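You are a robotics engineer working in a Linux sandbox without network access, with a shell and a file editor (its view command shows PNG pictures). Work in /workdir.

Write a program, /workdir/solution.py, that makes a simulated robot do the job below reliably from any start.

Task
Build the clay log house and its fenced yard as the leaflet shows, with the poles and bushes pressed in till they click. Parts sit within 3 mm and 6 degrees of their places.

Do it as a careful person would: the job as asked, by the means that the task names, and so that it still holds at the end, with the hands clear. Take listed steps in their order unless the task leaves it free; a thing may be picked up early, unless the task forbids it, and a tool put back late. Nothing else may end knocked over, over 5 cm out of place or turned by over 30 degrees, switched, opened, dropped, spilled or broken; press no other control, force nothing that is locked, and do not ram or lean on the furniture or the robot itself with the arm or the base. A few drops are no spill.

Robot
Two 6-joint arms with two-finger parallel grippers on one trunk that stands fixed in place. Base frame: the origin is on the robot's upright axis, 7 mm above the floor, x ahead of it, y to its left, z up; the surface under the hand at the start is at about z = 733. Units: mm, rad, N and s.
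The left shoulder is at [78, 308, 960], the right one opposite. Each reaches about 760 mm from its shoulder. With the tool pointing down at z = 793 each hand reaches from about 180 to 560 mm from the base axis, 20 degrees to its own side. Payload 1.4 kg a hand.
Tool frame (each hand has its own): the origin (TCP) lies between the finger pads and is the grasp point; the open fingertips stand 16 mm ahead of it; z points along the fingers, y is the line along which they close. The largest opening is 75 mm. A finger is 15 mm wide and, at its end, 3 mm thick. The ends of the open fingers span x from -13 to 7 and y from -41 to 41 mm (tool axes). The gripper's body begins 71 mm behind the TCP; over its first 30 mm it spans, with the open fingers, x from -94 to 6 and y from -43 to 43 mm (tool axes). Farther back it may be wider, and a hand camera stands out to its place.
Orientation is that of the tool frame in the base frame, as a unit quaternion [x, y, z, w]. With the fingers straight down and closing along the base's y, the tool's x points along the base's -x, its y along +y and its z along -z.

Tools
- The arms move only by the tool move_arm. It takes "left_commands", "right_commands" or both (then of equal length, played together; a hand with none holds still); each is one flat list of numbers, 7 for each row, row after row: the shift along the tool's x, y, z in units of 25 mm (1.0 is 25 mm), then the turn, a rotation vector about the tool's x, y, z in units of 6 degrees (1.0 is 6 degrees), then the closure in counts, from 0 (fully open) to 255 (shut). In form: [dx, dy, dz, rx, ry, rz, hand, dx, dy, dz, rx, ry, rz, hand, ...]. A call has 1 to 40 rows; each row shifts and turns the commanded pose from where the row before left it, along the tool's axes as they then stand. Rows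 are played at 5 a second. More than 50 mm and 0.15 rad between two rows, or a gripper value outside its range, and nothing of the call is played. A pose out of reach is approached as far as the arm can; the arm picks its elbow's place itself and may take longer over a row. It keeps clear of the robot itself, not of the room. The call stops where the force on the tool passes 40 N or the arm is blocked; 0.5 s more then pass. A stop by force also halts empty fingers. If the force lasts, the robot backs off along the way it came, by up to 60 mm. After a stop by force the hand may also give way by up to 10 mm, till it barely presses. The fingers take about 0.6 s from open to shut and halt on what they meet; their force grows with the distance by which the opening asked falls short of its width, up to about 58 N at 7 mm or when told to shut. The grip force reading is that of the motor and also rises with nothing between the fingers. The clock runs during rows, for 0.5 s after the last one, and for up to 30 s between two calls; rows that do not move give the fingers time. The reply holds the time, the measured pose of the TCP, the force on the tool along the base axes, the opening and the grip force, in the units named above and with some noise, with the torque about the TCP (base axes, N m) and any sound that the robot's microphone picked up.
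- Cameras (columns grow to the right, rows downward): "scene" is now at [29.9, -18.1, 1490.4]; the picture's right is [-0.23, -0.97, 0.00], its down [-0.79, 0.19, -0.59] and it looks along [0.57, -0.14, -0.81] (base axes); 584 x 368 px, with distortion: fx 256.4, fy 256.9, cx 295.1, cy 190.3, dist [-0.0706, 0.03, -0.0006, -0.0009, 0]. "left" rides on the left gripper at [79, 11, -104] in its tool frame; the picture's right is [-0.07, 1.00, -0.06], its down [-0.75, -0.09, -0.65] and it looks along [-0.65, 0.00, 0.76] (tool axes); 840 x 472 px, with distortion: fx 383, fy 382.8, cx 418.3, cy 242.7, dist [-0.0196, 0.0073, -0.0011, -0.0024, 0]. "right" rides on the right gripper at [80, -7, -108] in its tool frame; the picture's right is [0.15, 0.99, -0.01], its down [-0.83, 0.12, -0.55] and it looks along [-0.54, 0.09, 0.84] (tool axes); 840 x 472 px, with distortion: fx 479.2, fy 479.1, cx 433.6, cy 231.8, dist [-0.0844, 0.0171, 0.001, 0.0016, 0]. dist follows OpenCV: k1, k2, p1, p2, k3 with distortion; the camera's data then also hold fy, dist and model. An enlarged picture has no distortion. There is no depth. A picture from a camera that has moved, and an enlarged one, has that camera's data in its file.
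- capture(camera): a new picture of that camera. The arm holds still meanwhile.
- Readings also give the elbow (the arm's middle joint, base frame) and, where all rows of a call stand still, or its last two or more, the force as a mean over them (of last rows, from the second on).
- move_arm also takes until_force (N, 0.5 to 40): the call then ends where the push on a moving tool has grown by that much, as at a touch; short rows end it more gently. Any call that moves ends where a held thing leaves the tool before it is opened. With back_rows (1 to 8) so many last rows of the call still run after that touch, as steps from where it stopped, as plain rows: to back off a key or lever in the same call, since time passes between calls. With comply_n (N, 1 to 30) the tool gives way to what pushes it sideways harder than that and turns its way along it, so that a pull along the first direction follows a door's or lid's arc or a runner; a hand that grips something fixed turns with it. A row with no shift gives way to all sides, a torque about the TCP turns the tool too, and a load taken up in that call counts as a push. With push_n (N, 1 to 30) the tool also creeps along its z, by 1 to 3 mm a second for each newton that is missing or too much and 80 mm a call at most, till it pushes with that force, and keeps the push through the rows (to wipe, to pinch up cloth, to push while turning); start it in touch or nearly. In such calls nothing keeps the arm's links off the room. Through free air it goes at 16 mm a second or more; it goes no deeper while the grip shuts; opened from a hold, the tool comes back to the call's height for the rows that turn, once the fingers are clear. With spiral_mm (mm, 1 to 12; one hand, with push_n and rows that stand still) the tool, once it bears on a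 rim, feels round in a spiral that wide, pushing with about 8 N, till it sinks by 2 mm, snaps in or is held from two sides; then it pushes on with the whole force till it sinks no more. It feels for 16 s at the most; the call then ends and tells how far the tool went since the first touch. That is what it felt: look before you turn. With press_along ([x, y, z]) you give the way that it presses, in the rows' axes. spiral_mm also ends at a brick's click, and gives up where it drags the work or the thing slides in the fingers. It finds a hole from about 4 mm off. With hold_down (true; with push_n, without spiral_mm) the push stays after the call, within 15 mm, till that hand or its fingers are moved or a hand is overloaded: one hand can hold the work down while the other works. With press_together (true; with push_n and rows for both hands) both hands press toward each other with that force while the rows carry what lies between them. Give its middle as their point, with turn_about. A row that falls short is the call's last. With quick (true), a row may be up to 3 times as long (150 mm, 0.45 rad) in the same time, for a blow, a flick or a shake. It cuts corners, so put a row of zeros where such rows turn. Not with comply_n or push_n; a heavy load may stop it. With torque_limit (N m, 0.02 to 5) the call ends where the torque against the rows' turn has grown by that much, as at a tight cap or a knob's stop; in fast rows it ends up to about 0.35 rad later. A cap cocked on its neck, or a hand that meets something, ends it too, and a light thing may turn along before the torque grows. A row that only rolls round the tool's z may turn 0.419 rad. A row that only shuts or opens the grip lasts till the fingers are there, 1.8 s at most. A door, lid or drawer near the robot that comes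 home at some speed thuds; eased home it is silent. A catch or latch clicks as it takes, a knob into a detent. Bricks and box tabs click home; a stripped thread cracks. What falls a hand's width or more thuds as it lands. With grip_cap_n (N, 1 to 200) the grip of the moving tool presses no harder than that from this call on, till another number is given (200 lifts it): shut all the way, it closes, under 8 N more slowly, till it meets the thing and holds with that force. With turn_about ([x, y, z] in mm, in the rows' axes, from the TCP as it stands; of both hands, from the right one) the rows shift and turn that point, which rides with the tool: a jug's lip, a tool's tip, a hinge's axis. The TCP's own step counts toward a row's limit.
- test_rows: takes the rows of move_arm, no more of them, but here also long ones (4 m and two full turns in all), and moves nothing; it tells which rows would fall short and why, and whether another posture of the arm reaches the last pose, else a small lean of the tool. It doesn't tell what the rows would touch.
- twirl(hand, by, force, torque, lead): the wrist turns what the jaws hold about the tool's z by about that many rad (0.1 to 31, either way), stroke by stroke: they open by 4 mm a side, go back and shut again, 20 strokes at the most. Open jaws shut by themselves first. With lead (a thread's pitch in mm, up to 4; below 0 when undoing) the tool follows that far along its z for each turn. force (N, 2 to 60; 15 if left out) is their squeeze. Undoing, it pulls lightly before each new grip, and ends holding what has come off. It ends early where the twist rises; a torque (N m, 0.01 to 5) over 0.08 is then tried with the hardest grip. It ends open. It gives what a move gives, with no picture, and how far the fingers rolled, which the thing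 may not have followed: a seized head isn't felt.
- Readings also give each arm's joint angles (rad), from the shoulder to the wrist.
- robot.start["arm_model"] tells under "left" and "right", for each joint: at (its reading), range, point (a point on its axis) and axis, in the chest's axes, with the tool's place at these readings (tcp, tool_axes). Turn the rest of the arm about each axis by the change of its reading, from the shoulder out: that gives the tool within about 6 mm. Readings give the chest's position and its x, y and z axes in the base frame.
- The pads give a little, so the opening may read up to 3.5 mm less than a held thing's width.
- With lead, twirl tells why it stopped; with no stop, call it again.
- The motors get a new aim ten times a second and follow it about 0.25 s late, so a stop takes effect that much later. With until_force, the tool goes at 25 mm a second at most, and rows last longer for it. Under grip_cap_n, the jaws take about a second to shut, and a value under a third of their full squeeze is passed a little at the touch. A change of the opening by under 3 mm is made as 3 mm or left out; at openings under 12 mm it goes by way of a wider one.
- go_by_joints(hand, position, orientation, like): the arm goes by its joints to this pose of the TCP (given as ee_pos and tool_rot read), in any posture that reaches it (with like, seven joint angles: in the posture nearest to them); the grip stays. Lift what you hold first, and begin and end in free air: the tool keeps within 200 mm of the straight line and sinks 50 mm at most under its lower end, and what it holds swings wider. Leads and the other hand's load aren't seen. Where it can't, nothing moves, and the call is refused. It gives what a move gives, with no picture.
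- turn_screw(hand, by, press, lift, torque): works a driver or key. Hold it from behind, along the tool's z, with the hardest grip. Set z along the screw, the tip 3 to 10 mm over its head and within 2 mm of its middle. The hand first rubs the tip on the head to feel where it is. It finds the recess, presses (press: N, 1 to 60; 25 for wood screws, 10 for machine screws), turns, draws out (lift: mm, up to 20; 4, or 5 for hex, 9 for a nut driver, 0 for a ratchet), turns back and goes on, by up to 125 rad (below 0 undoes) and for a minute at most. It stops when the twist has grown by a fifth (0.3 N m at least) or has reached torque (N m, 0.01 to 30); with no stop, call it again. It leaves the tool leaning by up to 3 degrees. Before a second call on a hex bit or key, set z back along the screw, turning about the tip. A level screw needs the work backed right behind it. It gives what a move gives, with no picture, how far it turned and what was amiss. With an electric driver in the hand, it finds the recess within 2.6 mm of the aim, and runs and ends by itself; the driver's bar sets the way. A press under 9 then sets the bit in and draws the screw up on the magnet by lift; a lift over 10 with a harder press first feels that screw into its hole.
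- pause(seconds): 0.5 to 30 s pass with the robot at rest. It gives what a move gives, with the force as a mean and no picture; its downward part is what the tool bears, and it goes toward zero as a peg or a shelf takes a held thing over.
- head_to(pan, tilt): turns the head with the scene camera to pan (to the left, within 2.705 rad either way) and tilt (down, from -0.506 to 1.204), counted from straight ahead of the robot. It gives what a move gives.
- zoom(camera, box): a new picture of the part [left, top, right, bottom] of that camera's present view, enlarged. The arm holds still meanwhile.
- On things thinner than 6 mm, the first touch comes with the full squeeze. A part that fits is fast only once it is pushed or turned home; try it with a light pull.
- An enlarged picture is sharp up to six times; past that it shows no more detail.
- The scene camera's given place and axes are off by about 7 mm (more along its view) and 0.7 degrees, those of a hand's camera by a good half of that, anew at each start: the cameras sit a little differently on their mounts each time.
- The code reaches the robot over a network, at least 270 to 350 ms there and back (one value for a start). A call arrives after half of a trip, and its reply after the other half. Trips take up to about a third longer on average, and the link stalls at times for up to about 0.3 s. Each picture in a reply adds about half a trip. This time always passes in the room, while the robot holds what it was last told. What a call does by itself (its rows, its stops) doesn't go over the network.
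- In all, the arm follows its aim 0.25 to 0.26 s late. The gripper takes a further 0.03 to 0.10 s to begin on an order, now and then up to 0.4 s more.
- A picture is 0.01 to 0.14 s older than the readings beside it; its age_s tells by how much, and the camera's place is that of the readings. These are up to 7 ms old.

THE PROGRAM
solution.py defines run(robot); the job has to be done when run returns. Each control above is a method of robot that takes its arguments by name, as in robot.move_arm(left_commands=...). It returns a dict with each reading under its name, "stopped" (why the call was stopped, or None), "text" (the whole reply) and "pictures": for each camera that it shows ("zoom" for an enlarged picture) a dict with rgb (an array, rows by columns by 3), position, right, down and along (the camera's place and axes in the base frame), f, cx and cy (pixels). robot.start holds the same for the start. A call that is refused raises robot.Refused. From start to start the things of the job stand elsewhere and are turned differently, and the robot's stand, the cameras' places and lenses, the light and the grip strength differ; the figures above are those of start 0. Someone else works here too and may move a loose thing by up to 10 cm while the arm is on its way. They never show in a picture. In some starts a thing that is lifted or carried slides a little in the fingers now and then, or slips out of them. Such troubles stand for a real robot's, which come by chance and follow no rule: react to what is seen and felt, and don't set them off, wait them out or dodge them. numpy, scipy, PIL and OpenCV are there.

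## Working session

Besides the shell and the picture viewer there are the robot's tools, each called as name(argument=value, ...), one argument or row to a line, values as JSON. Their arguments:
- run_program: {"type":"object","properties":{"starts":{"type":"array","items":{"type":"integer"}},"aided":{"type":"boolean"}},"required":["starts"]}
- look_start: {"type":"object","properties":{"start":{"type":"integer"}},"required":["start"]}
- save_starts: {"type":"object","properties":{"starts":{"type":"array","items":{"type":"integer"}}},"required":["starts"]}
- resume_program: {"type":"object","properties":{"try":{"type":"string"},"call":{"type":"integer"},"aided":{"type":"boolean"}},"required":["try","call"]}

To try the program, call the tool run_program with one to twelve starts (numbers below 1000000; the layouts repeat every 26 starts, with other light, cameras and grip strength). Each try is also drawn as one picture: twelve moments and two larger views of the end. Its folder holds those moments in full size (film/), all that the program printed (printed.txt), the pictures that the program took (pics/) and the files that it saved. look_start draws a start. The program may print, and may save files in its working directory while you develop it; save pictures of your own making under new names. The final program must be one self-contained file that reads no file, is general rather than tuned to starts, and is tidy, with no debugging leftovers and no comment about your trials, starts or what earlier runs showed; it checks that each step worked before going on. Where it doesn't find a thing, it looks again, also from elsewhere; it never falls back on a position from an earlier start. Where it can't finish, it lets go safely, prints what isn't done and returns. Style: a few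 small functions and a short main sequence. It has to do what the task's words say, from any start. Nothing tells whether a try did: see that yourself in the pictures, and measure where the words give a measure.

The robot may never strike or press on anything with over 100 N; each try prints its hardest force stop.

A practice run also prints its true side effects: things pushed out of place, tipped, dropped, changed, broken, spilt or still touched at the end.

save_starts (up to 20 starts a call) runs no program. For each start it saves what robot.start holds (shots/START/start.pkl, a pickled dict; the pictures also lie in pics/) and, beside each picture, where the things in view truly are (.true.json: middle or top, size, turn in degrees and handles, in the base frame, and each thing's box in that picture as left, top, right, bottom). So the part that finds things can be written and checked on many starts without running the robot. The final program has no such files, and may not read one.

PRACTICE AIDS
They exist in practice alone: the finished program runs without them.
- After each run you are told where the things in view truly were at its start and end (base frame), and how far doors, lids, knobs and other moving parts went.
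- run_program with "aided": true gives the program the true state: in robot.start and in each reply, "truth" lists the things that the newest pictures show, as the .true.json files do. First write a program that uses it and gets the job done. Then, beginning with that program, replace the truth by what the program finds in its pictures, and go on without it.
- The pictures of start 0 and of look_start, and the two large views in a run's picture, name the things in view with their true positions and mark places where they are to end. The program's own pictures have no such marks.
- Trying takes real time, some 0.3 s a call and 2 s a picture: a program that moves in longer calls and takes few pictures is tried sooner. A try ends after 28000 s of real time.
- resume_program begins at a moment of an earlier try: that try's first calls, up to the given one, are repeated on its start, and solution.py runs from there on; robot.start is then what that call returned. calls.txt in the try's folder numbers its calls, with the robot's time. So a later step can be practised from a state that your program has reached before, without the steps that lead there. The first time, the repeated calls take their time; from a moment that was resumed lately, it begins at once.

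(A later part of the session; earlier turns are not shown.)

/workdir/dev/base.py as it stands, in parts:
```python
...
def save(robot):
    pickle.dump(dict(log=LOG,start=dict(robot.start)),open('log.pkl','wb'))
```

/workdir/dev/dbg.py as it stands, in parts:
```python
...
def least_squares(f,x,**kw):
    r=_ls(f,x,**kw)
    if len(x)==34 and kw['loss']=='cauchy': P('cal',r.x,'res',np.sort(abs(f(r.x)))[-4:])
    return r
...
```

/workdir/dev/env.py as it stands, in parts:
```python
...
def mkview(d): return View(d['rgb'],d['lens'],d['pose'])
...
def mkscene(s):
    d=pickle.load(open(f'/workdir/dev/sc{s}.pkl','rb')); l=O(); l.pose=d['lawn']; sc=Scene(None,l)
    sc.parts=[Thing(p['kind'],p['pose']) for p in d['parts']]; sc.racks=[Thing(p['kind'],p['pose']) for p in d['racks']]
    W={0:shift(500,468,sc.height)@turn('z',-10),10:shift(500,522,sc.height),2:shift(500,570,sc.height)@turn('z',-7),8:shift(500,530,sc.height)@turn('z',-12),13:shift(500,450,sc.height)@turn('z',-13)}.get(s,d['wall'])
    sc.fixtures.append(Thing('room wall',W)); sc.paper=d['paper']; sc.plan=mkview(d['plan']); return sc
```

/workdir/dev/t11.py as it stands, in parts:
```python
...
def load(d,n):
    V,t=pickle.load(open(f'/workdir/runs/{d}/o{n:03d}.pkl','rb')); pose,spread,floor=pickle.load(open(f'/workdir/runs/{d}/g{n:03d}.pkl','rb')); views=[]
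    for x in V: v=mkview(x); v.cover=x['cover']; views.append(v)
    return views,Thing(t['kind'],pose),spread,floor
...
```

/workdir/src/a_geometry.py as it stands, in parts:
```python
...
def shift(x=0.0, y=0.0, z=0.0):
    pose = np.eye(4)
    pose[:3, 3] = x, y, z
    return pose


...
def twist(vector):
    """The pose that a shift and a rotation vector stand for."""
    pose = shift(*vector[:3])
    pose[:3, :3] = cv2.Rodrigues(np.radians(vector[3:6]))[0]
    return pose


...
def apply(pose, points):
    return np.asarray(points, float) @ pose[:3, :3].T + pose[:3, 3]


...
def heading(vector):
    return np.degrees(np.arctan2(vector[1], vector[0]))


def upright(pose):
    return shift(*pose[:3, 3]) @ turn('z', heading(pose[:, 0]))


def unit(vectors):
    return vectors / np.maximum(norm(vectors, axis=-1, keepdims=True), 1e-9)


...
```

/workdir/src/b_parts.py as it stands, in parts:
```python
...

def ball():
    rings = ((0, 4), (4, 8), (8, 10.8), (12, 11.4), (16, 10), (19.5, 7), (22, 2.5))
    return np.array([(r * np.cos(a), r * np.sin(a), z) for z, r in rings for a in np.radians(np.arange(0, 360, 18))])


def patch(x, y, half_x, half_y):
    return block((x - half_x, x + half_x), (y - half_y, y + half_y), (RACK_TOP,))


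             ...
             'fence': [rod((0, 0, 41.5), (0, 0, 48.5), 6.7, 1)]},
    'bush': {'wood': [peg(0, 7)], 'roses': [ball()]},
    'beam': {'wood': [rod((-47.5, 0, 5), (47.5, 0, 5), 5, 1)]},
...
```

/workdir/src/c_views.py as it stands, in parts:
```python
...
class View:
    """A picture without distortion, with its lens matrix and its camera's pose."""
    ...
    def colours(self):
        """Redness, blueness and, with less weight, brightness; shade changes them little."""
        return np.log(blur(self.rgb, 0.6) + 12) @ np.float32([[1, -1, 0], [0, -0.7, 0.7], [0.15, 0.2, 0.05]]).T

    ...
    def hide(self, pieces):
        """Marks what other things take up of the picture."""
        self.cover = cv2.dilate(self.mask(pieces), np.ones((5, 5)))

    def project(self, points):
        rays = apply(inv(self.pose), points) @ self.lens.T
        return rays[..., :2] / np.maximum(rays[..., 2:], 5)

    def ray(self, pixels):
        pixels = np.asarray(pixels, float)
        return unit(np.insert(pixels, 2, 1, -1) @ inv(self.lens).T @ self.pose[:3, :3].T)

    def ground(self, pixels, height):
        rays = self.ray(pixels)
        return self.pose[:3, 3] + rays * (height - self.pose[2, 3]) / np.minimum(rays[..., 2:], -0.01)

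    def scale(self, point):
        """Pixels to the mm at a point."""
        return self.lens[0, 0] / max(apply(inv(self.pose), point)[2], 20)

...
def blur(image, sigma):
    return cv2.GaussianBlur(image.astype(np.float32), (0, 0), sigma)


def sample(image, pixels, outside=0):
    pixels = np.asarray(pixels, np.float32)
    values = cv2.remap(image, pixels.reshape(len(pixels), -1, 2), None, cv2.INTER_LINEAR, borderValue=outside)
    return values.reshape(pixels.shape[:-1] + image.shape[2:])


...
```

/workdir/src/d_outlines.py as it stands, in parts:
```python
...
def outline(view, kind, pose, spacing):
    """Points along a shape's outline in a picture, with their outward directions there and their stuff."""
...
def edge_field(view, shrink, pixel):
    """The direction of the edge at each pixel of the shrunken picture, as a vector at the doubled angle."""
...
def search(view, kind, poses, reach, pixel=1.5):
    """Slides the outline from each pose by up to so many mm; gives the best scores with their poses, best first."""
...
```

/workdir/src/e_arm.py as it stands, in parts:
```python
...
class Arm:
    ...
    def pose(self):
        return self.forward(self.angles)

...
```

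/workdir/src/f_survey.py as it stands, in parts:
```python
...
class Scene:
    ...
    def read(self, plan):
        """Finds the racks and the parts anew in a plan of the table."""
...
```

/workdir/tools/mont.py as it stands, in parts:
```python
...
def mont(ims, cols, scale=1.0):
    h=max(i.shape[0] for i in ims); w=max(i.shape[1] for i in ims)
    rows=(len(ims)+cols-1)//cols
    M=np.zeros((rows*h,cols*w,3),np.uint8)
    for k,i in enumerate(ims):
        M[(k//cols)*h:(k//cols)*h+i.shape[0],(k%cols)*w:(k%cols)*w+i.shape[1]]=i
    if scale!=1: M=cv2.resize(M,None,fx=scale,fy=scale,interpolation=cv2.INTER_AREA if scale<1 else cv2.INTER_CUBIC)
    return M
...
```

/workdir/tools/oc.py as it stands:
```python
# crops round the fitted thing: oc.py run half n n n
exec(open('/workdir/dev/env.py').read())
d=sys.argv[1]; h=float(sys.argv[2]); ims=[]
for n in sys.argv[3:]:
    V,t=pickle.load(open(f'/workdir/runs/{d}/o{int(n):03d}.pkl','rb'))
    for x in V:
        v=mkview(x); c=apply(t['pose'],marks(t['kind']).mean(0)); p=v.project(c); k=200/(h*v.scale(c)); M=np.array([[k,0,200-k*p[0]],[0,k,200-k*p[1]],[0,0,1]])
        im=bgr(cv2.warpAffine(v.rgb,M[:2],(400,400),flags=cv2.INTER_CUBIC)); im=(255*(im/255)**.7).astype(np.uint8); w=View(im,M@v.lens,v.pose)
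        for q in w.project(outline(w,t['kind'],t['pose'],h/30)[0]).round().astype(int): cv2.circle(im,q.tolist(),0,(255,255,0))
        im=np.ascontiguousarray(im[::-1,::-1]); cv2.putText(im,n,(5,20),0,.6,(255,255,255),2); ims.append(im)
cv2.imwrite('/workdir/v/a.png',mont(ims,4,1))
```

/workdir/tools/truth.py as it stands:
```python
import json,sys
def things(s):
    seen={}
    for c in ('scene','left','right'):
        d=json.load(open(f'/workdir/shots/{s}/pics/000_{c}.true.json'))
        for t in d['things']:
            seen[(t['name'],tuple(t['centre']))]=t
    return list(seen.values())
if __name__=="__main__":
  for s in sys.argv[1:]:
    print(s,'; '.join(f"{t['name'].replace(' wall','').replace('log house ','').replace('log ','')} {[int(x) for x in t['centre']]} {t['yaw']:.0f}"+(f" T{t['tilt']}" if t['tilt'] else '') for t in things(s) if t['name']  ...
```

resume_program(
  try="024_start1",
  call=97,
  aided=true,
)

```text
start 1: the program crashed; ended at 174 s after 29 calls; force stops 0; side effects: none; picture: runs/028_start1/film.png
truly, at the start (base frame, mm): log house lawn middle [525.0, 14.0, 784.0], turned -92.0 degrees; lower side wall middle [490.0, 249.0, 768.0], turned -84.0 degrees; lower side wall middle [477.0, 384.0, 768.0], turned -84.0 degrees; doorway wall middle [420.0, 370.0, 768.0], turned 95.0 degrees; plain end wall middle [433.0, 243.0, 768.0], turned 96.0 degrees; window wall middle [375.0, 237.0, 763.0], turned -84.0 degrees; window wall middle [361.0, 372.0, 763.0], turned 96.0 degrees; log gable middle [535.0, 390.0, 782.0], turned 96.0 degrees; log gable middle [548.0, 254.0, 782.0], turned 96.0 degrees; plank door middle [540.0, -409.0, 767.0], turned 95.0 degrees; ridge beam middle [460.0, -409.0,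 763.0], turned -118.0 degrees; roof half middle [575.0, -225.0, 790.0], turned 86.0 degrees; roof half middle [635.0, -370.0, 783.0], turned 157.0 degrees; long fence middle [523.0, -217.0, 770.0], turned 95.0 degrees; long fence middle [532.0, -321.0, 770.0], turned 95.0 degrees; short fence middle [467.0, -204.0, 770.0], turned 95.0 degrees
truly, at the end (base frame, mm): log house lawn middle [362.0, -20.0, 784.0], turned -88.0 degrees; lower side wall middle [490.0, 249.0, 768.0], turned -84.0 degrees; lower side wall middle [477.0, 384.0, 768.0], turned -84.0 degrees; doorway wall middle [420.0, 370.0, 768.0], turned 95.0 degrees; plain end wall middle [433.0, 243.0, 768.0], turned 96.0 degrees; window wall middle [375.0, 237.0, 763.0], turned -84.0 degrees; window wall middle [361.0, 372.0, 763.0], turned 96.0 degrees; log gable middle [535.0, 390.0, 782.0], turned 96.0 degrees; log gable middle [548.0, 254.0, 782.0], turned 96.0 degrees; plank door middle [540.0, -409.0, 767.0], turned 95.0 degrees; ridge beam middle [460.0, -409.0, 763.0], turned -118.0 degrees; roof half middle [575.0, -225.0, 790.0], turned 86.0 degrees; roof half middle [635.0, -370.0, 783.0], turned 157.0 degrees; long fence middle [523.0, -217.0, 770.0], turned 95.0 degrees; long fence middle [532.0, -321.0, 770.0], turned 95.0 degrees; short fence middle [467.0, -204.0, 770.0], turned 95.0 degrees
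real s 26 cpu 1
Traceback (most recent call last):
  File "solution.py", line 649, in jump
    self.note(self.robot.go_by_joints(hand=self.name, position=position.tolist(),
              ~~~~~~~~~~~~~~~~~~~~~~~^^^^^^^^^^^^^^^^^^^^^^^^^^^^^^^^^^^^^^^^^^^^
  File "solution.py", line 1511, in call
    r=getattr(s.r,name)(**kw); s.n+=1; s.t=r.get('time_s',s.t)
Refused: it found no way there; nothing moved

During handling of the above exception, another exception occurred:

Traceback (most recent call last):
  File "solution.py", line 1524, in run
    try: _run(SPY)
         ~~~~^^^^^
  File "solution.py", line 1497, in run
    hand.travel(*hand.viewpoints(part,cams,(200,260),(35,45,60))); views.append(hand.close_up(part)); cams.append(views[-1].pose)
    ~~~~~~~~~~~^^^^^^^^^^^^^^^^^^^^^^^^^^^^^^^^^^^^^^^^^^^^^^^^^^
  File "solution.py", line 1262, in travel
    self.arm.jump(angles)
    ~~~~~~~~~~~~~^^^^^^^^
  File "solution.py", line 654, in jump
    self.play([angles])
    ~~~~~~~~~^^^^^^^^^^
  File "solution.py", line 676, in play
    self.heed()
    ~~~~~~~~~^^
  File "solution.py", line 660, in heed
    raise Trouble(self.reply['stopped'] or f'the {self.name} arm falls short')
<run_path>.Trouble: the right arm falls short
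```

```bash
cd /workdir && cat runs/028_start1/dbg.txt; python3 tools/oc.py 028_start1 26 1 3 2 4
```

```text
[112 158s] bush #1 bush
[112 158s] head #2 bush
[{'name': 'rose bush', 'centre': [241.0, -333.0, 755.0], 'size': [23.0, 23.0, 29.0], 'yaw': 179.0, 'tilt': 51, 'foot_top_z': [737.0, 774.0]}, {'name': 'rose bush', 'centre': [328.0, -172.0, 755.0], 'size': [23.0, 23.0, 29.0], 'yaw': 89.0, 'tilt': 51, 'foot_top_z': [737.0, 774.0]}]Traceback (most recent call last):
  File "/workdir/tools/oc.py", line 5, in <module>
    V,t=pickle.load(open(f'/workdir/runs/{d}/o{int(n):03d}.pkl','rb'))
                    ~~~~^^^^^^^^^^^^^^^^^^^^^^^^^^^^^^^^^^^^^^^^^^^^^
FileNotFoundError: [Errno 2] No such file or directory: '/workdir/runs/028_start1/o003.pkl'
```

View /workdir/v/a.png

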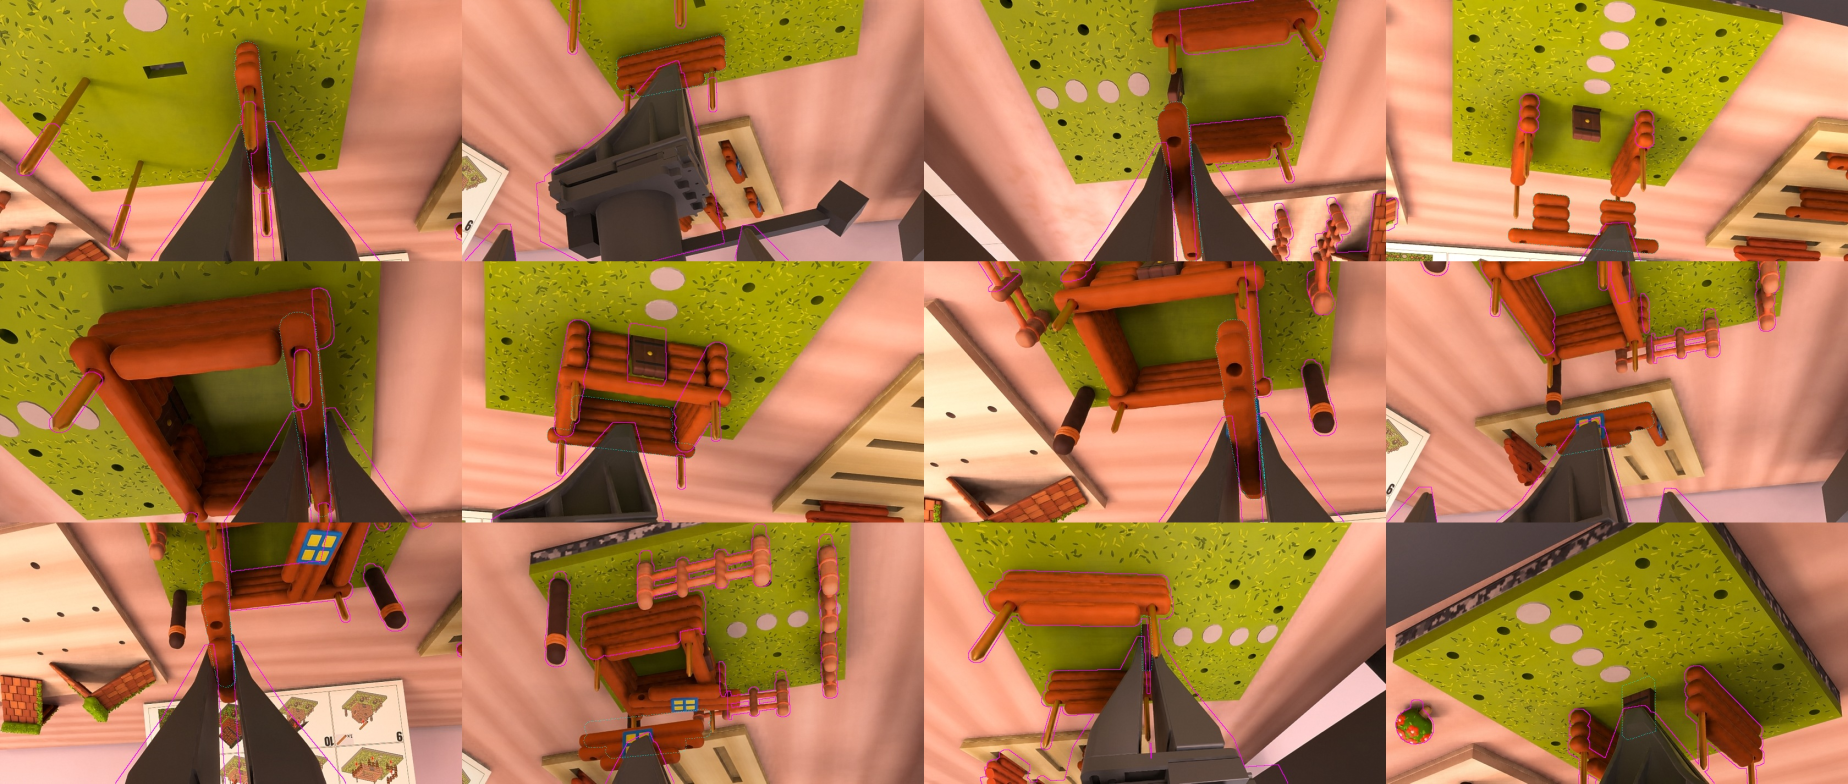

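```bash
cd /workdir && python3 tools/oc.py 028_start1 26 1 2; python3 - <<'EOF'
import pickle,numpy as np
D=pickle.load(open('runs/028_start1/log.pkl','rb'))
for name,kw,r in D['replies'][-6:]:
    print(name,len(kw.get('right_commands',[]))//7,r.get('right_ee_pos'),r.get('right_joint angles'),[l for l in r['text'].split('\n') if 'reach' in l])
EOF
```

```text
go_by_joints 0 [251.6, -376.0, 914.1] [-0.218, -0.36, 0.0, 2.379, 1.016, 1.504, -1.653] []
go_by_joints 0 [254.4, -376.5, 885.0] [-0.218, -0.323, 0.0, 2.477, 0.869, 1.503, -1.653] []
zoom 0 None None []
go_by_joints 0 [254.2, -376.6, 972.6] [-0.218, -0.374, 0.0, 2.154, 1.251, 1.506, -1.651] []
go_by_joints 0 [209.5, -342.9, 973.2] [-0.175, -0.379, 0.0, 2.147, 1.272, 1.656, -0.051] []
move_arm 3 [216.0, -343.7, 916.1] [-0.173, -0.344, 0.0, 2.353, 1.023, 1.656, -0.051] ["right hand out of reach, approached as far as the arm can: row 3 (row 3: the arm would meet the robot's body; short by 32.0 mm and 0.0 rad)"]
```

View /workdir/v/a.png

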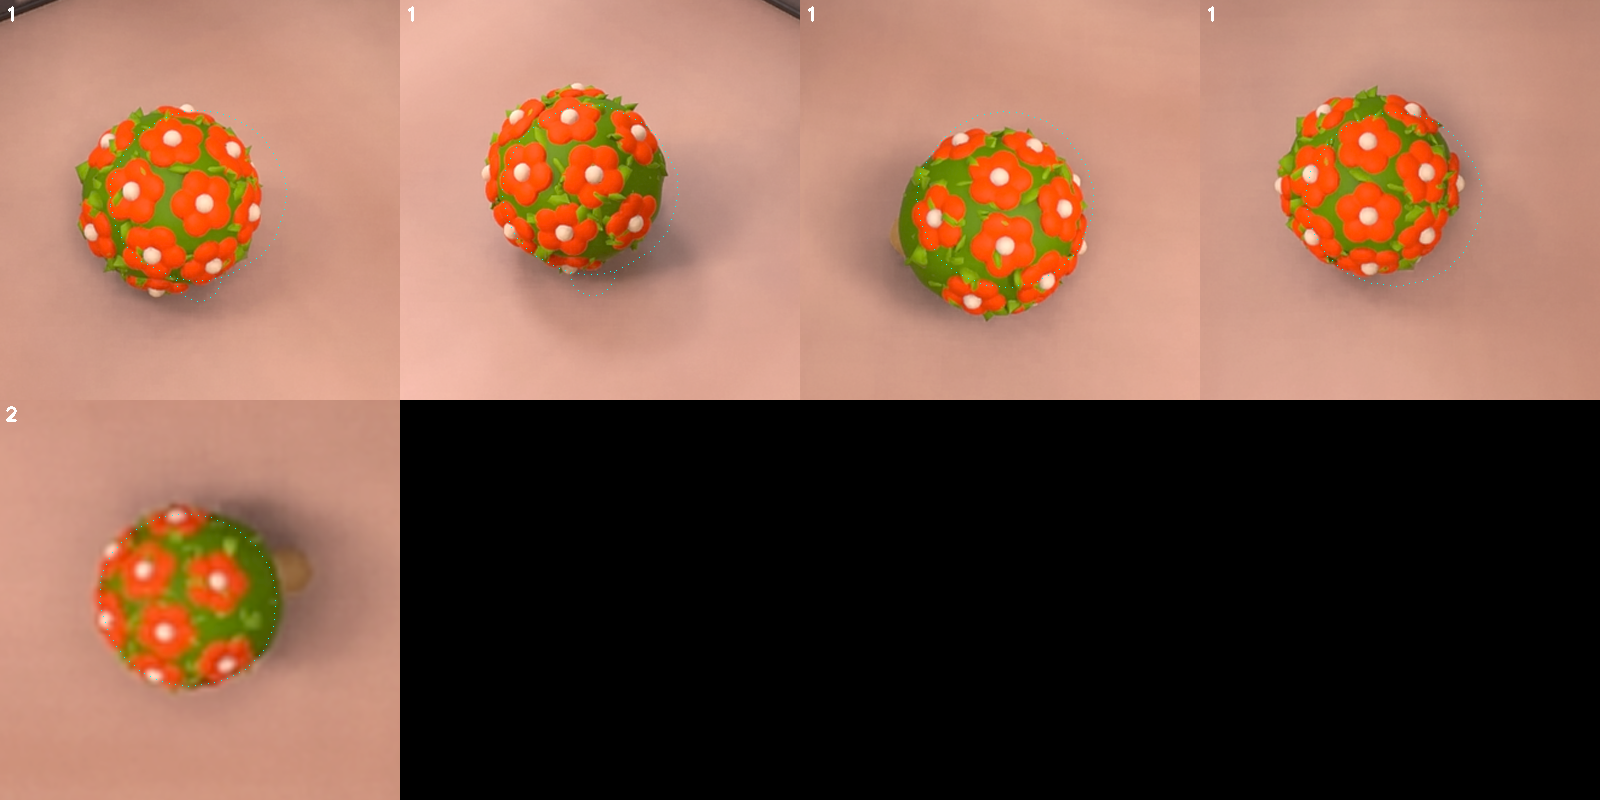

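```bash
cd /workdir && cat > dev/t13.py <<'EOF'
exec(open('/workdir/dev/env.py').read())
dirs=[]
for n in (1,2):
    V,t=pickle.load(open(f'runs/028_start1/o{n:03d}.pkl','rb'))
    for x in V:
        v=mkview(x); c=apply(t['pose'],(0,0,11)); k=v.scale(c); p=v.project(c); rgb=v.rgb.astype(float)
        yy,xx=np.mgrid[:rgb.shape[0],:rgb.shape[1]]; near=np.hypot(xx-p[0],yy-p[1])<19*k
        m=near&(rgb[...,2]/(rgb.max(2)+1)<.3)
        hull=cv2.convexHull(np.argwhere(cv2.morphologyEx(m.astype(np.uint8),cv2.MORPH_OPEN,np.ones((int(k*1.2),)*2)))[:,::-1]); M=cv2.moments(hull); q=np.array([M['m10'],M['m01']])/M['m00']
        c=v.ground(q,c[2]); print('radius',np.sqrt(M['m00']/np.pi)/k,c)
        w=(np.hypot(xx-q[0],yy-q[1])<10.6*k)&(rgb[...,2]>130)
        N,l,st,ce=cv2.connectedComponentsWithStats(w.astype(np.uint8))
        for a,e in zip(st[1:,4],ce[1:]):
            if a>1.8*k*k:
                r=v.ray(e); o=v.pose[:3,3]-c; b=o@r; d=o+r*(-b-np.sqrt(b*b-o@o+11.8**2)); dirs.append(unit(d))
dirs=np.array(dirs); cl=[]
for d in dirs:
    for c in cl:
        if unit(np.mean(c,0))@d>.96: c.append(d); break
    else: cl.append([d])
D=unit(np.array([np.mean(c,0) for c in cl])); print([len(c) for c in cl]); np.save('dev/roses.npy',D)
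def model(x):
    k=np.arange(20); z=np.clip(x[3]-x[4]*k,-1,1); r=np.sqrt(1-z*z); return Rotation.from_euler('ZYZ',x[:3],degrees=True).apply(np.c_[r*np.cos(k*x[5]),r*np.sin(k*x[5]),z])
def res(x):
    m=model(x); return (m[(D@m.T).argmax(1)]-D).ravel()
c=sorted((norm(res(x)),x) for x in product(range(-180,180,12),[51],range(0,360,12),(.9,.96),(.06,.08,.1,.12),(2.4,-2.4)))[:20]
for e,x in sorted((r.cost,tuple(r.x)) for r in (least_squares(res,x) for _,x in c))[:4]: print(round(e,4),np.round(x,4).tolist(),sorted((D@model(x).T).argmax(1).tolist()))
EOF
python3 dev/t13.py
```

```text
radius 11.884936393177153 [ 327.91 -170.72  755.9 ]
radius 11.632992815801037 [ 328.27 -171.8   755.9 ]
radius 12.013499270224644 [ 327.93 -171.27  755.9 ]
radius 11.720044453270509 [ 328.24 -169.56  755.9 ]
radius 12.138954711966523 [ 330.48 -171.75  755.9 ]
[1, 4, 3, 5, 2, 1]
0.0035 [27.3804, 62.1757, 281.1855, 0.9521, 0.0867, -2.3747] [3, 6, 9, 11, 14, 19]
0.0035 [27.3804, 62.1757, 145.1242, 0.8654, 0.0867, -2.3747] [2, 5, 8, 10, 13, 18]
0.0035 [27.3804, 62.1757, 281.1856, 0.9521, 0.0867, -2.3747] [3, 6, 9, 11, 14, 19]
0.0035 [27.3804, 62.1757, 145.1242, 0.8654, 0.0867, -2.3747] [2, 5, 8, 10, 13, 18]
```

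```bash
cd /workdir && cat > dev/t13.py <<'EOF'
exec(open('/workdir/dev/env.py').read())
from scipy.optimize import minimize
def fib(n,z0,dz,a):
    k=np.arange(n); z=np.clip(z0-dz*k,-1,1); r=np.sqrt(1-z*z); return np.c_[r*np.cos(k*a),r*np.sin(k*a),z]
S=fib(1500,1-1/1500,2/1500,2.39996); num=0; den=1e-9
for n in (1,2):
    V,t=pickle.load(open(f'runs/028_start1/o{n:03d}.pkl','rb'))
    for x in V:
        v=mkview(x); c=apply(t['pose'],(0,0,11)); k=v.scale(c); p=v.project(c); rgb=v.rgb.astype(float)
        yy,xx=np.mgrid[:rgb.shape[0],:rgb.shape[1]]; near=np.hypot(xx-p[0],yy-p[1])<19*k
        m=near&(rgb[...,2]/(rgb.max(2)+1)<.3)
        hull=cv2.convexHull(np.argwhere(cv2.morphologyEx(m.astype(np.uint8),cv2.MORPH_OPEN,np.ones((int(k*1.2),)*2)))[:,::-1]); M=cv2.moments(hull); q=np.array([M['m10'],M['m01']])/M['m00']
        c=v.ground(q,c[2]); w=(S@unit(v.pose[:3,3]-c)-.3).clip(0)
        col=sample(v.colours,v.project(c+11.6*S))[:,0]; col=np.clip((col-np.mean(np.percentile(col[w>0],(10,90))))*4,-1,1); num=num+w*col; den=den+w
ok=den>.01; S=S[ok]; obs=(num/den)[ok]; w=np.sqrt(den[ok]).clip(0,.6); print(ok.mean())
def sc(x,n,a):
    m=Rotation.from_euler('ZYZ',x[:3],degrees=True).apply(fib(n,x[3],x[4],a)); d=np.arccos((S@m.T).max(1).clip(-1,1))
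    return -(w*obs*np.tanh((.32-d)/.05)).sum()/w.sum()
for n in (11,12,13,14,15,16):
  for a in (2.4,-2.4):
    c=sorted((sc(x,n,a),x) for x in product(range(-30,100,10),[51],range(0,360,10),(.93,),(.09,.1,.11)))[:4]
    r=min((minimize(sc,x,(n,a),method='Nelder-Mead') for _,x in c),key=lambda r:r.fun); print(n,a,round(r.fun,3),r.x.round(3).tolist())
EOF
python3 dev/t13.py
```

```text
0.5813333333333334
11 2.4 -0.236 [-21.878, 42.044, 60.555, 1.0, 0.083]
11 -2.4 -0.265 [-39.131, 51.831, 103.881, 0.979, 0.106]
12 2.4 -0.202 [2.426, 66.539, 128.541, 0.761, 0.099]
12 -2.4 -0.265 [-39.131, 51.831, 103.881, 0.979, 0.106]
13 2.4 -0.237 [2.659, 62.655, 350.096, 0.905, 0.099]
13 -2.4 -0.275 [-39.945, 52.035, 103.528, 0.977, 0.106]
14 2.4 -0.272 [-54.97, 45.88, 250.583, 1.139, 0.107]
14 -2.4 -0.259 [-40.166, 51.705, 102.783, 0.976, 0.106]
15 2.4 -0.229 [97.63, 55.64, 104.009, 0.849, 0.109]
15 -2.4 -0.259 [-40.166, 51.705, 102.783, 0.976, 0.106]
16 2.4 -0.229 [97.63, 55.64, 104.009, 0.849, 0.109]
16 -2.4 -0.228 [-37.367, 51.691, 103.446, 0.985, 0.11]
```

```bash
cd /workdir && cat > dev/t13.py <<'EOF'
exec(open('/workdir/dev/env.py').read())
ims=[]; az=float(sys.argv[1])
u,w_=np.meshgrid(np.linspace(-150,150,301),np.linspace(150,-150,301)); th=np.radians(np.hypot(u,w_)); ph=np.arctan2(w_,u)
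S=Rotation.from_euler('ZYZ',[az,51,0],degrees=True).apply(np.dstack([np.sin(th)*np.cos(ph),np.sin(th)*np.sin(ph),np.cos(th)]).reshape(-1,3)).reshape(301,301,3); num=0; den=1e-9
for n in (1,2):
    V,t=pickle.load(open(f'runs/028_start1/o{n:03d}.pkl','rb'))
    for x in V:
        v=mkview(x); c=apply(t['pose'],(0,0,11)); k=v.scale(c); p=v.project(c); rgb=v.rgb.astype(float)
        yy,xx=np.mgrid[:rgb.shape[0],:rgb.shape[1]]; near=np.hypot(xx-p[0],yy-p[1])<19*k
        m=near&(rgb[...,2]/(rgb.max(2)+1)<.25)
        hull=cv2.convexHull(np.argwhere(cv2.morphologyEx(m.astype(np.uint8),cv2.MORPH_OPEN,np.ones((int(k*1.2),)*2)))[:,::-1]); M=cv2.moments(hull); q=np.array([M['m10'],M['m01']])/M['m00']
        c=v.ground(q,c[2]); w=(S@unit(v.pose[:3,3]-c)-.15).clip(0)[...,None]
        col=sample(v.rgb,v.project(c+11.6*S)); ims.append(bgr(col*(w>0))); num=num+w**6*col; den=den+w**6
ims.append(bgr((num/den).astype(np.uint8)))
for im in ims:
    for r in (30,60,90,120): cv2.circle(im,(150,150),r,(255,255,0))
cv2.imwrite('v/a.png',mont(ims,3,1.3))
EOF
python3 dev/t13.py 0
```

```text
(no output)
```

View /workdir/v/a.png

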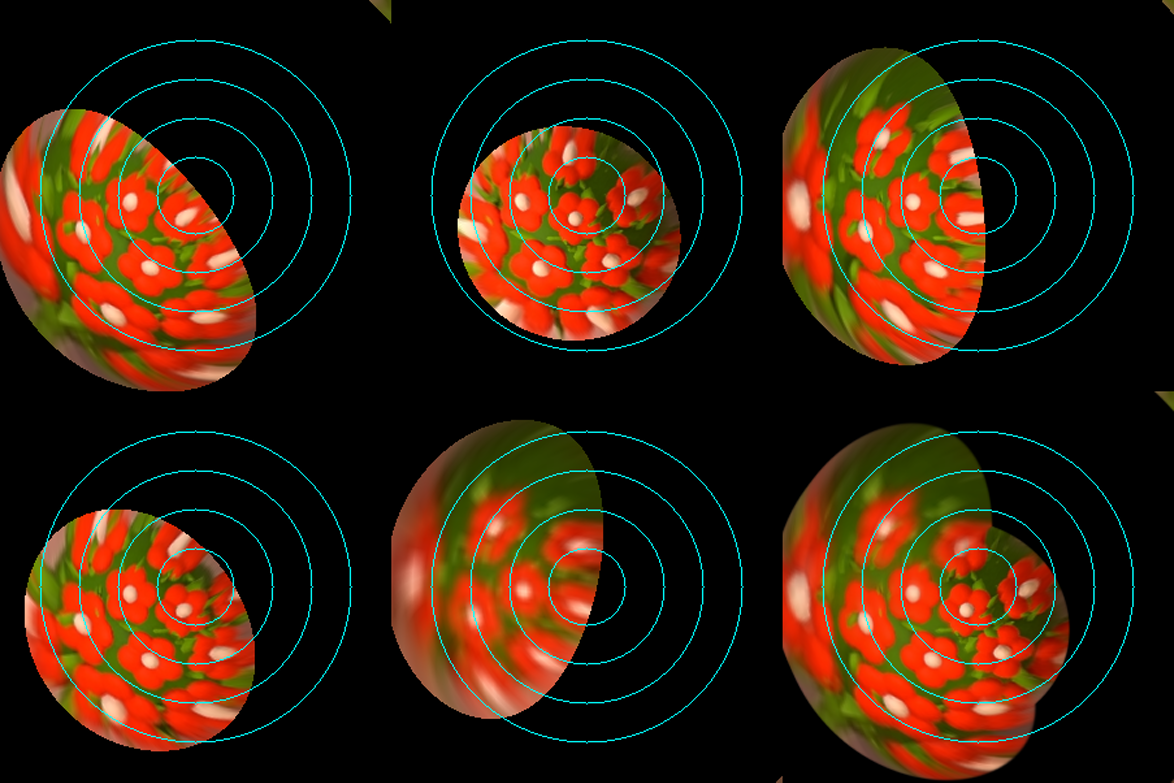

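```bash
cd /workdir && cat >> dev/t13.py <<'EOF'
from scipy.optimize import minimize
def fib(n,z0,dz,a):
    k=np.arange(n); z=np.clip(z0-dz*k,-1,1); r=np.sqrt(1-z*z); return np.c_[r*np.cos(k*a),r*np.sin(k*a),z]
m=(num/den)[::5,::5]; ok=den[::5,::5,0]>2e-3; S=S[::5,::5][ok]; obs=np.log((m[...,0]+12)/(m[...,1]+12))[ok]; obs=np.clip((obs-np.percentile(obs,(10,90)).mean())*4,-1,1); w=np.sinc(th[::5,::5][ok]/np.pi)
def sc(x,n,a):
    m=Rotation.from_euler('ZYZ',x[:3],degrees=True).apply(fib(n,x[3],x[4],a)); d=np.arccos((S@m.T).max(1).clip(-1,1))
    return -(w*obs*np.tanh((.32-d)/.05)*(d>.1)).sum()/w.sum()
for n in (12,14,15,16,18):
  for a in (2.4,-2.4):
    c=sorted((sc(x,n,a),x) for x in product(range(-120,-40,8),[51],range(0,360,10),(.93,),(.08,.09,.1,.11)))[:6]
    r=min((minimize(sc,x,(n,a),method='Nelder-Mead') for _,x in c),key=lambda r:r.fun); print(n,a,round(r.fun,3),r.x.round(3).tolist())
ims=ims[-1:]
for s in range(0,12):
    sc_=mkscene(s)
    for p in sc_.parts:
        if p.kind=='bush':
            q=sc_.plan.project(apply(p.pose,(0,0,11))).round().astype(int); ims.append(cv2.resize(bgr(sc_.plan.rgb[q[1]-22:q[1]+22,q[0]-22:q[0]+22]),(301,301),interpolation=cv2.INTER_CUBIC))
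cv2.imwrite('v/a.png',mont(ims[:24],8,.7))
EOF
python3 dev/t13.py -80
```

```text
12 2.4 -0.304 [-68.227, 52.358, 257.995, 0.952, 0.101]
12 -2.4 -0.316 [-112.221, 51.758, 99.697, 0.956, 0.104]
14 2.4 -0.316 [-65.737, 52.064, 258.667, 0.946, 0.098]
14 -2.4 -0.316 [-112.705, 56.258, 16.109, 0.95, 0.087]
15 2.4 -0.316 [-65.737, 52.064, 258.667, 0.946, 0.098]
15 -2.4 -0.283 [-125.392, 50.834, 242.12, 0.946, 0.089]
16 2.4 -0.306 [-70.054, 53.275, 344.385, 0.921, 0.078]
16 -2.4 -0.292 [-128.784, 52.636, 244.358, 0.946, 0.093]
18 2.4 -0.276 [-67.008, 52.84, 255.936, 0.953, 0.107]
18 -2.4 -0.283 [-128.458, 51.698, 243.617, 0.95, 0.095]
```

View /workdir/v/a.png

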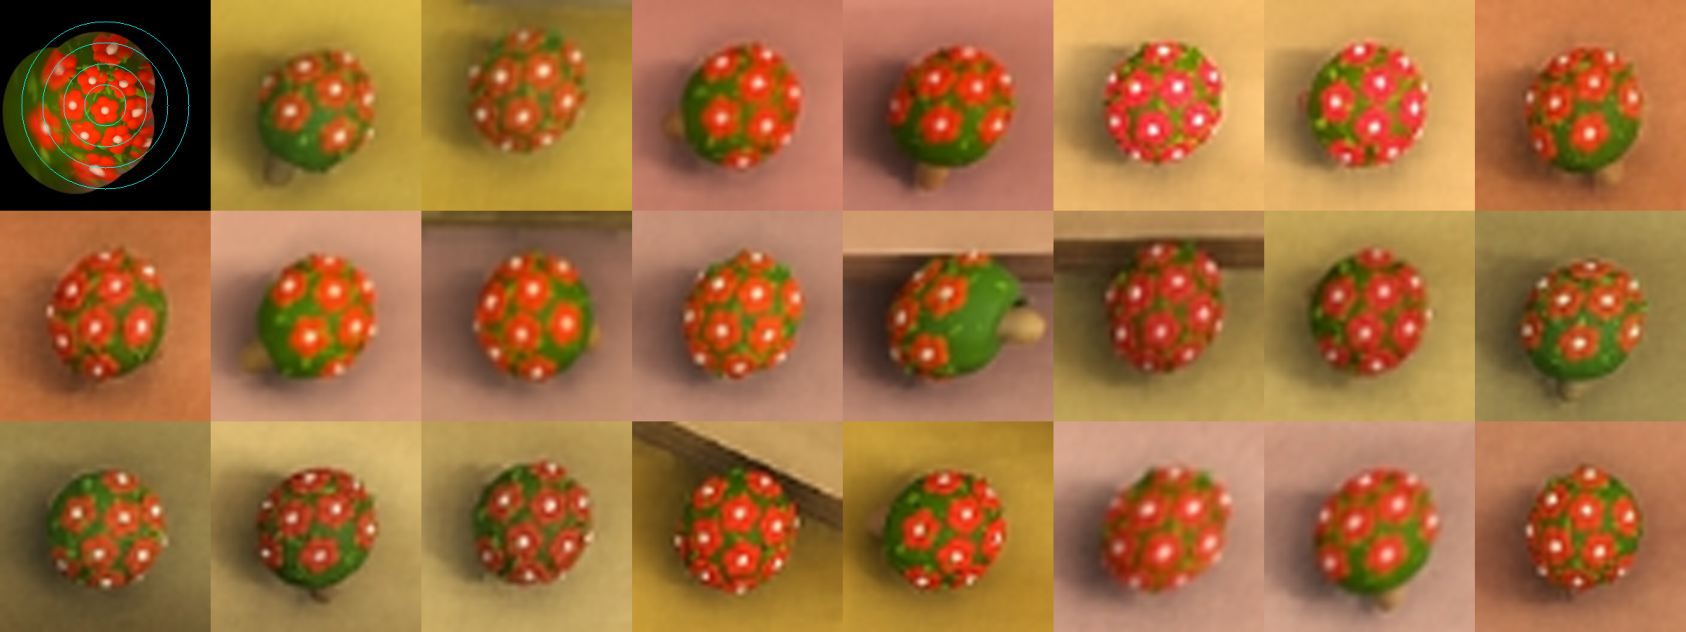

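```bash
cd /workdir && python3 - <<'EOF'
s=open('src/b_parts.py').read()
a=s.index('def ball():'); b=s.index('def patch(')
s=s[:a]+'''def directions(count):
    """Unit vectors, spread evenly from straight up to straight down."""
    up, around = np.linspace(1, -1, count), 2.39996 * np.arange(count)
    return np.c_[np.sqrt(1 - up ** 2) * np.cos(around), np.sqrt(1 - up ** 2) * np.sin(around), up]


'''+s[b:]
s=s.replace("'roses': [ball()]},","'roses': [BALL]},\n    'ball': {'roses': [BALL]},")
s=s.replace("SLOTS = ","BALL_MIDDLE = shift(z=10.8)\nBALL = apply(BALL_MIDDLE, 11.7 * directions(200))\nSLOTS = ")
open('src/b_parts.py','w').write(s)
s=open('src/d_outlines.py').read()
s+='''

def stem_evidence(view, poses):
    """How well each of these poses of a bush, all with one middle, explains its stem and its bare underside."""
    sight = search(view, 'ball', poses[:1], 5, 0.7)[0][1]
    offset, middle, normals = sight @ inv(poses[0]), (sight @ BALL_MIDDLE)[:3, 3], directions(400)
    pixels = view.project(middle + 11.5 * normals)
    shown = (normals @ unit(view.pose[:3, 3] - middle) > 0.35) & (sample(view.cover, pixels, 1) == 0)
    if shown.sum() < 10:
        return np.zeros(len(poses))
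    redness = sample(view.colours, pixels[shown])[:, 0]
    chance = np.interp(np.array(poses)[:, :3, 2] @ normals[shown].T, (-0.5, 0.1), (0.04, 0.65))
    scores = 0.25 * np.log(np.where(redness > np.percentile(redness, (3, 97)).mean(), chance, 1 - chance)).sum(1)
    shrink = 1 / 0.8 / view.scale(middle)
    field = edge_field(view, shrink, 0.8)
    for k, pose in enumerate(poses):
        points, outward, stuffs = outline(view, 'bush', offset @ pose, 1)
        pixels = view.project(points)
        edges = sample(field, pixels * shrink + (shrink - 1) / 2) * np.c_[outward ** 2 @ (1, -1), 2 * outward.prod(1)]
        scores[k] += 0.6 * (edges.sum(1) - 0.3)[(stuffs == 0) & (sample(view.cover, pixels, 1) == 0)].sum()
    return scores


def righted(views, pose, tilt, doubt):
    """A bush's pose, turned about its middle as the pictures show it; its axis is expected at a tilt from this one's."""
    axes = directions(round(40000 / doubt))[:700]
    tilts = np.degrees(np.arccos(axes[:, 2]))
    poses = [pose @ BALL_MIDDLE @ twist([0, 0, 0, *angle * unit(np.cross((0, 0, 1), axis))]) @ inv(BALL_MIDDLE)
             for axis, angle in zip(axes, tilts)]
    scores = sum(stem_evidence(view, poses) for view in views) - 2 * np.log1p(((tilts - tilt) / 8) ** 2)
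    return poses[np.where(tilts > tilt - 8, scores, -np.inf).argmax()]
'''
open('src/d_outlines.py','w').write(s)
EOF
cat > dev/t14.py <<'EOF'
exec(open('/workdir/dev/env.py').read())
ims=[]
def crop(v,pose,txt):
    c=apply(pose,(0,0,11)); p=v.project(c); k=100/(24*v.scale(c)); M=np.array([[k,0,100-k*p[0]],[0,k,100-k*p[1]],[0,0,1]])
    im=bgr(cv2.warpAffine(v.rgb,M[:2],(200,200),flags=cv2.INTER_CUBIC)); w=View(im,M@v.lens,v.pose)
    for q in w.project(outline(w,'bush',pose,1)[0]).round().astype(int): cv2.circle(im,q.tolist(),0,(255,255,0))
    cv2.circle(im,w.project(apply(pose,(0,0,-7))).round().astype(int).tolist(),2,(255,0,0),-1); cv2.putText(im,txt+f' {np.degrees(np.arccos(pose[2,2])):.0f} {heading(pose[:,2]):.0f}',(3,14),0,.5,(255,255,255)); ims.append(im)
views=[]
for n in (1,2):
    V,t=pickle.load(open(f'runs/028_start1/o{n:03d}.pkl','rb'))
    for x in V: v=mkview(x); v.cover=x['cover']; views.append(v)
t0=time.time()
for v in views: crop(v,righted([v],upright(t['pose']),51,45),'one')
crop(v,righted(views,upright(t['pose']),51,45),'all'); print(time.time()-t0)
for s in range(20):
    sc=mkscene(s); sc.plan.hide([])
    for p in sc.parts:
        if p.kind=='bush': crop(sc.plan,righted([sc.plan],upright(p.pose),51,45),str(s))
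cv2.imwrite('v/a.png',mont(ims,10,.95))
EOF
python3 dev/t14.py
```

```text
2.3059513568878174
```

View /workdir/v/a.png

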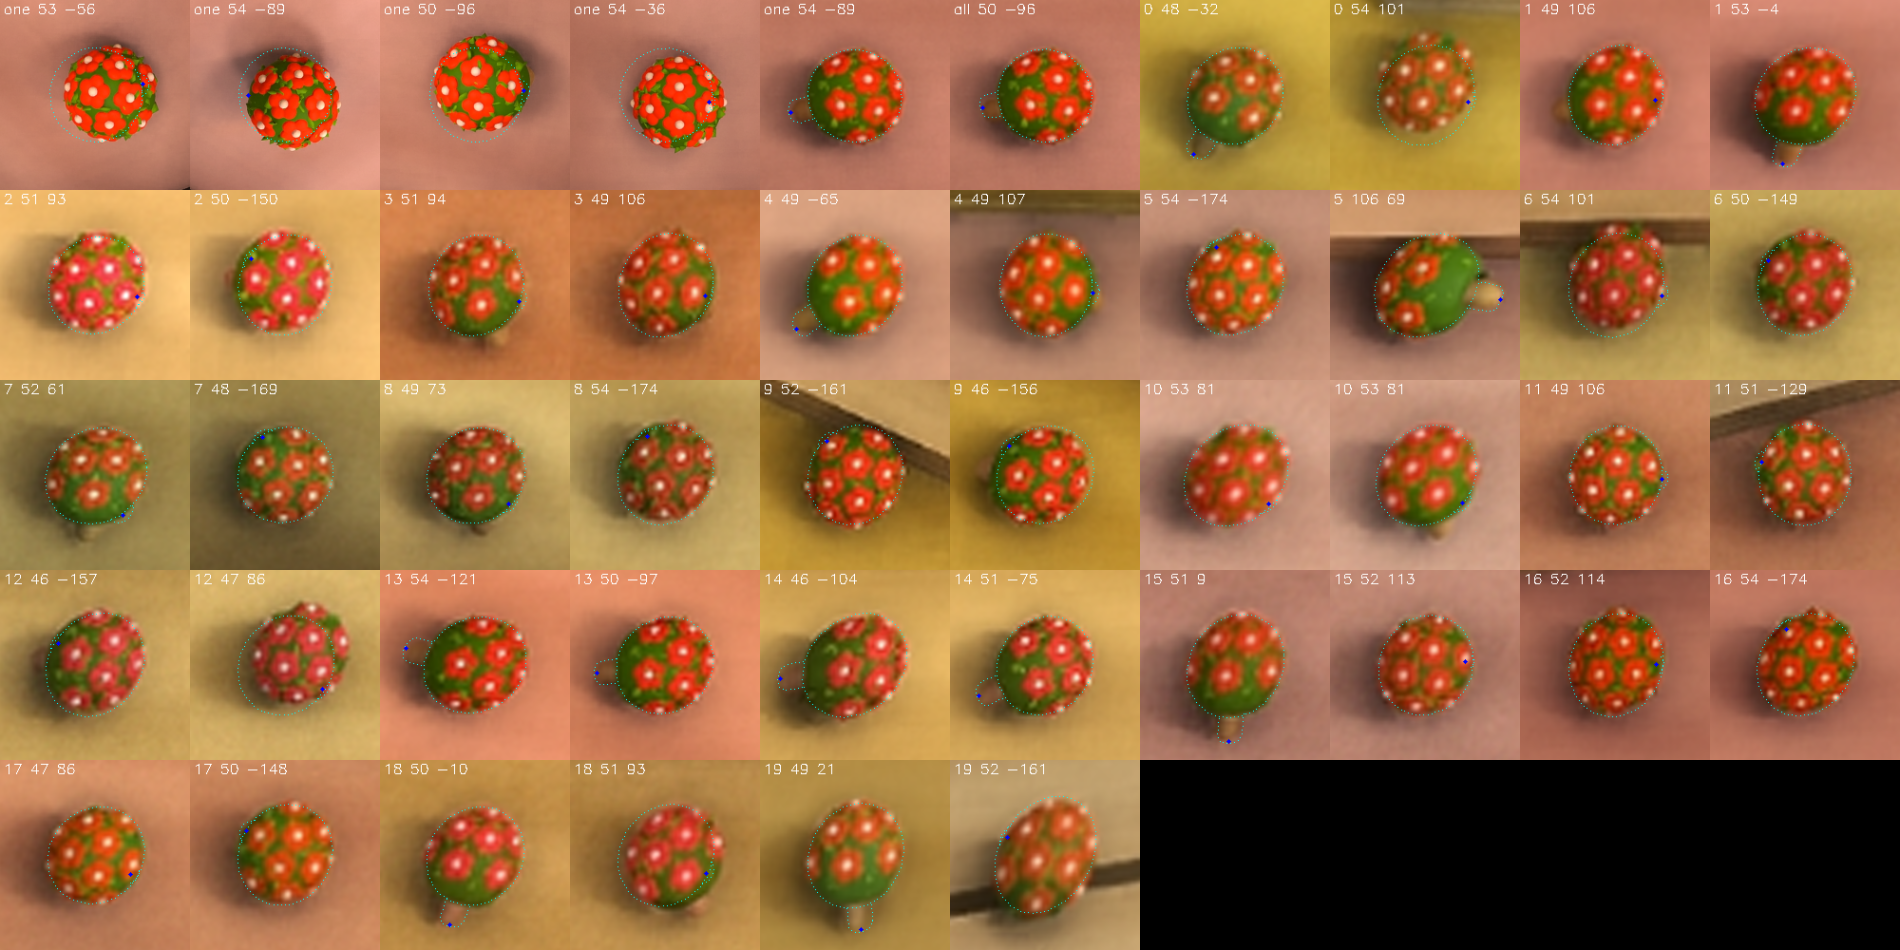

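```bash
cd /workdir && cat > dev/t15.py <<'EOF'
exec(open('/workdir/dev/env.py').read())
from scipy.spatial import cKDTree
N=directions(900); G=directions(3000); tree=cKDTree(G)
def obs(views,pose):
    num=0;den=1e-9
    for v in views:
        p=search(v,'ball',[pose],7,0.7)[0][1]; c=(p@BALL_MIDDLE)[:3,3]; w=(N@unit(v.pose[:3,3]-c)-.3).clip(0)
        r=sample(blur(v.colours[...,0]+.6*v.colours[...,1].clip(np.median(sample(v.colours,v.project(c+11*N))[:,1])),.6*v.scale(c)),v.project(c+11.5*N)); r=(r-r[w>0].mean())/r[w>0].std(); num=num+w*r; den=den+w
    ok=den>.01; return N[ok],(num/den)[ok],den[ok].clip(0,.3)
views=[]
for n in (1,2):
    V,t=pickle.load(open(f'runs/028_start1/o{n:03d}.pkl','rb'))
    for x in V: v=mkview(x); v.cover=x['cover']; views.append(v)
O=[obs(views,upright(t['pose']))]; names=['h']
for s in range(20):
    sc=mkscene(s); sc.plan.hide([])
    for p in sc.parts:
        if p.kind=='bush': O.append(obs([sc.plan],upright(p.pose))); names.append(s)
E=np.array(list(product(range(-180,180,5),[51],range(0,360,5)))); R=Rotation.from_euler('ZYZ',E,degrees=True).as_matrix()
IDX=tree.query(np.einsum('ni,rij->rnj',N,R))[1].astype(np.int16); ids=[cKDTree(N).query(o[0])[1] for o in O]
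K=np.exp((G@G.T-1)/.003).astype(np.float32)
def build(assign):
    num=np.zeros(len(G));den=np.zeros(len(G))
    for k,r in assign.items(): np.add.at(num,IDX[r,ids[k]],O[k][1]*O[k][2]); np.add.at(den,IDX[r,ids[k]],O[k][2])
    return K@num/(K@den+.03)
def match(M,k):
    m=M[IDX[:,ids[k]]]; _,o,w=O[k]; w=w/w.sum(); m=m-(m@w)[:,None]; return (m*o)@w/np.sqrt((m*m)@w+.1)/np.sqrt(o*o@w)
assign={0:np.argmin(norm(E-(-90,51,0),axis=1))}; ims=[]
for it in range(9):
    S=[match(build({j:r for j,r in assign.items() if j!=k or len(assign)==1}),k) for k in range(len(O))]; order=np.argsort([-s.max() for s in S])
    assign={k:S[k].argmax() for k in order[:4+it*4]}
    u,w_=np.meshgrid(np.linspace(-150,150,301),np.linspace(150,-150,301)); th=np.radians(np.hypot(u,w_)); ph=np.arctan2(w_,u)
    M=build(assign); ims.append(np.dstack([(128+70*M[tree.query(np.dstack([np.sin(th)*np.cos(ph),np.sin(th)*np.sin(ph),np.cos(th)]))[1]]).clip(0,255).astype(np.uint8)]*3))
print(' | '.join(f'{n} {s.max():.2f}/{s[abs((E[:,0]-E[s.argmax(),0]+180)%360-180)>25].max():.2f} {E[s.argmax()][::2]}' for n,s in zip(names,S)))
cv2.imwrite('v/a.png',mont(ims,5,.9)); np.save('dev/rosemap.npy',M)
EOF
time python3 dev/t15.py
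```

```text
Traceback (most recent call last):
  File "/workdir/dev/t15.py", line 16, in <module>
    sc=mkscene(s); sc.plan.hide([])
  File "<string>", line 39, in mkscene
TypeError: 'list' object is not callable

real	0m0.479s
user	0m0.607s
sys	0m0.052s
```

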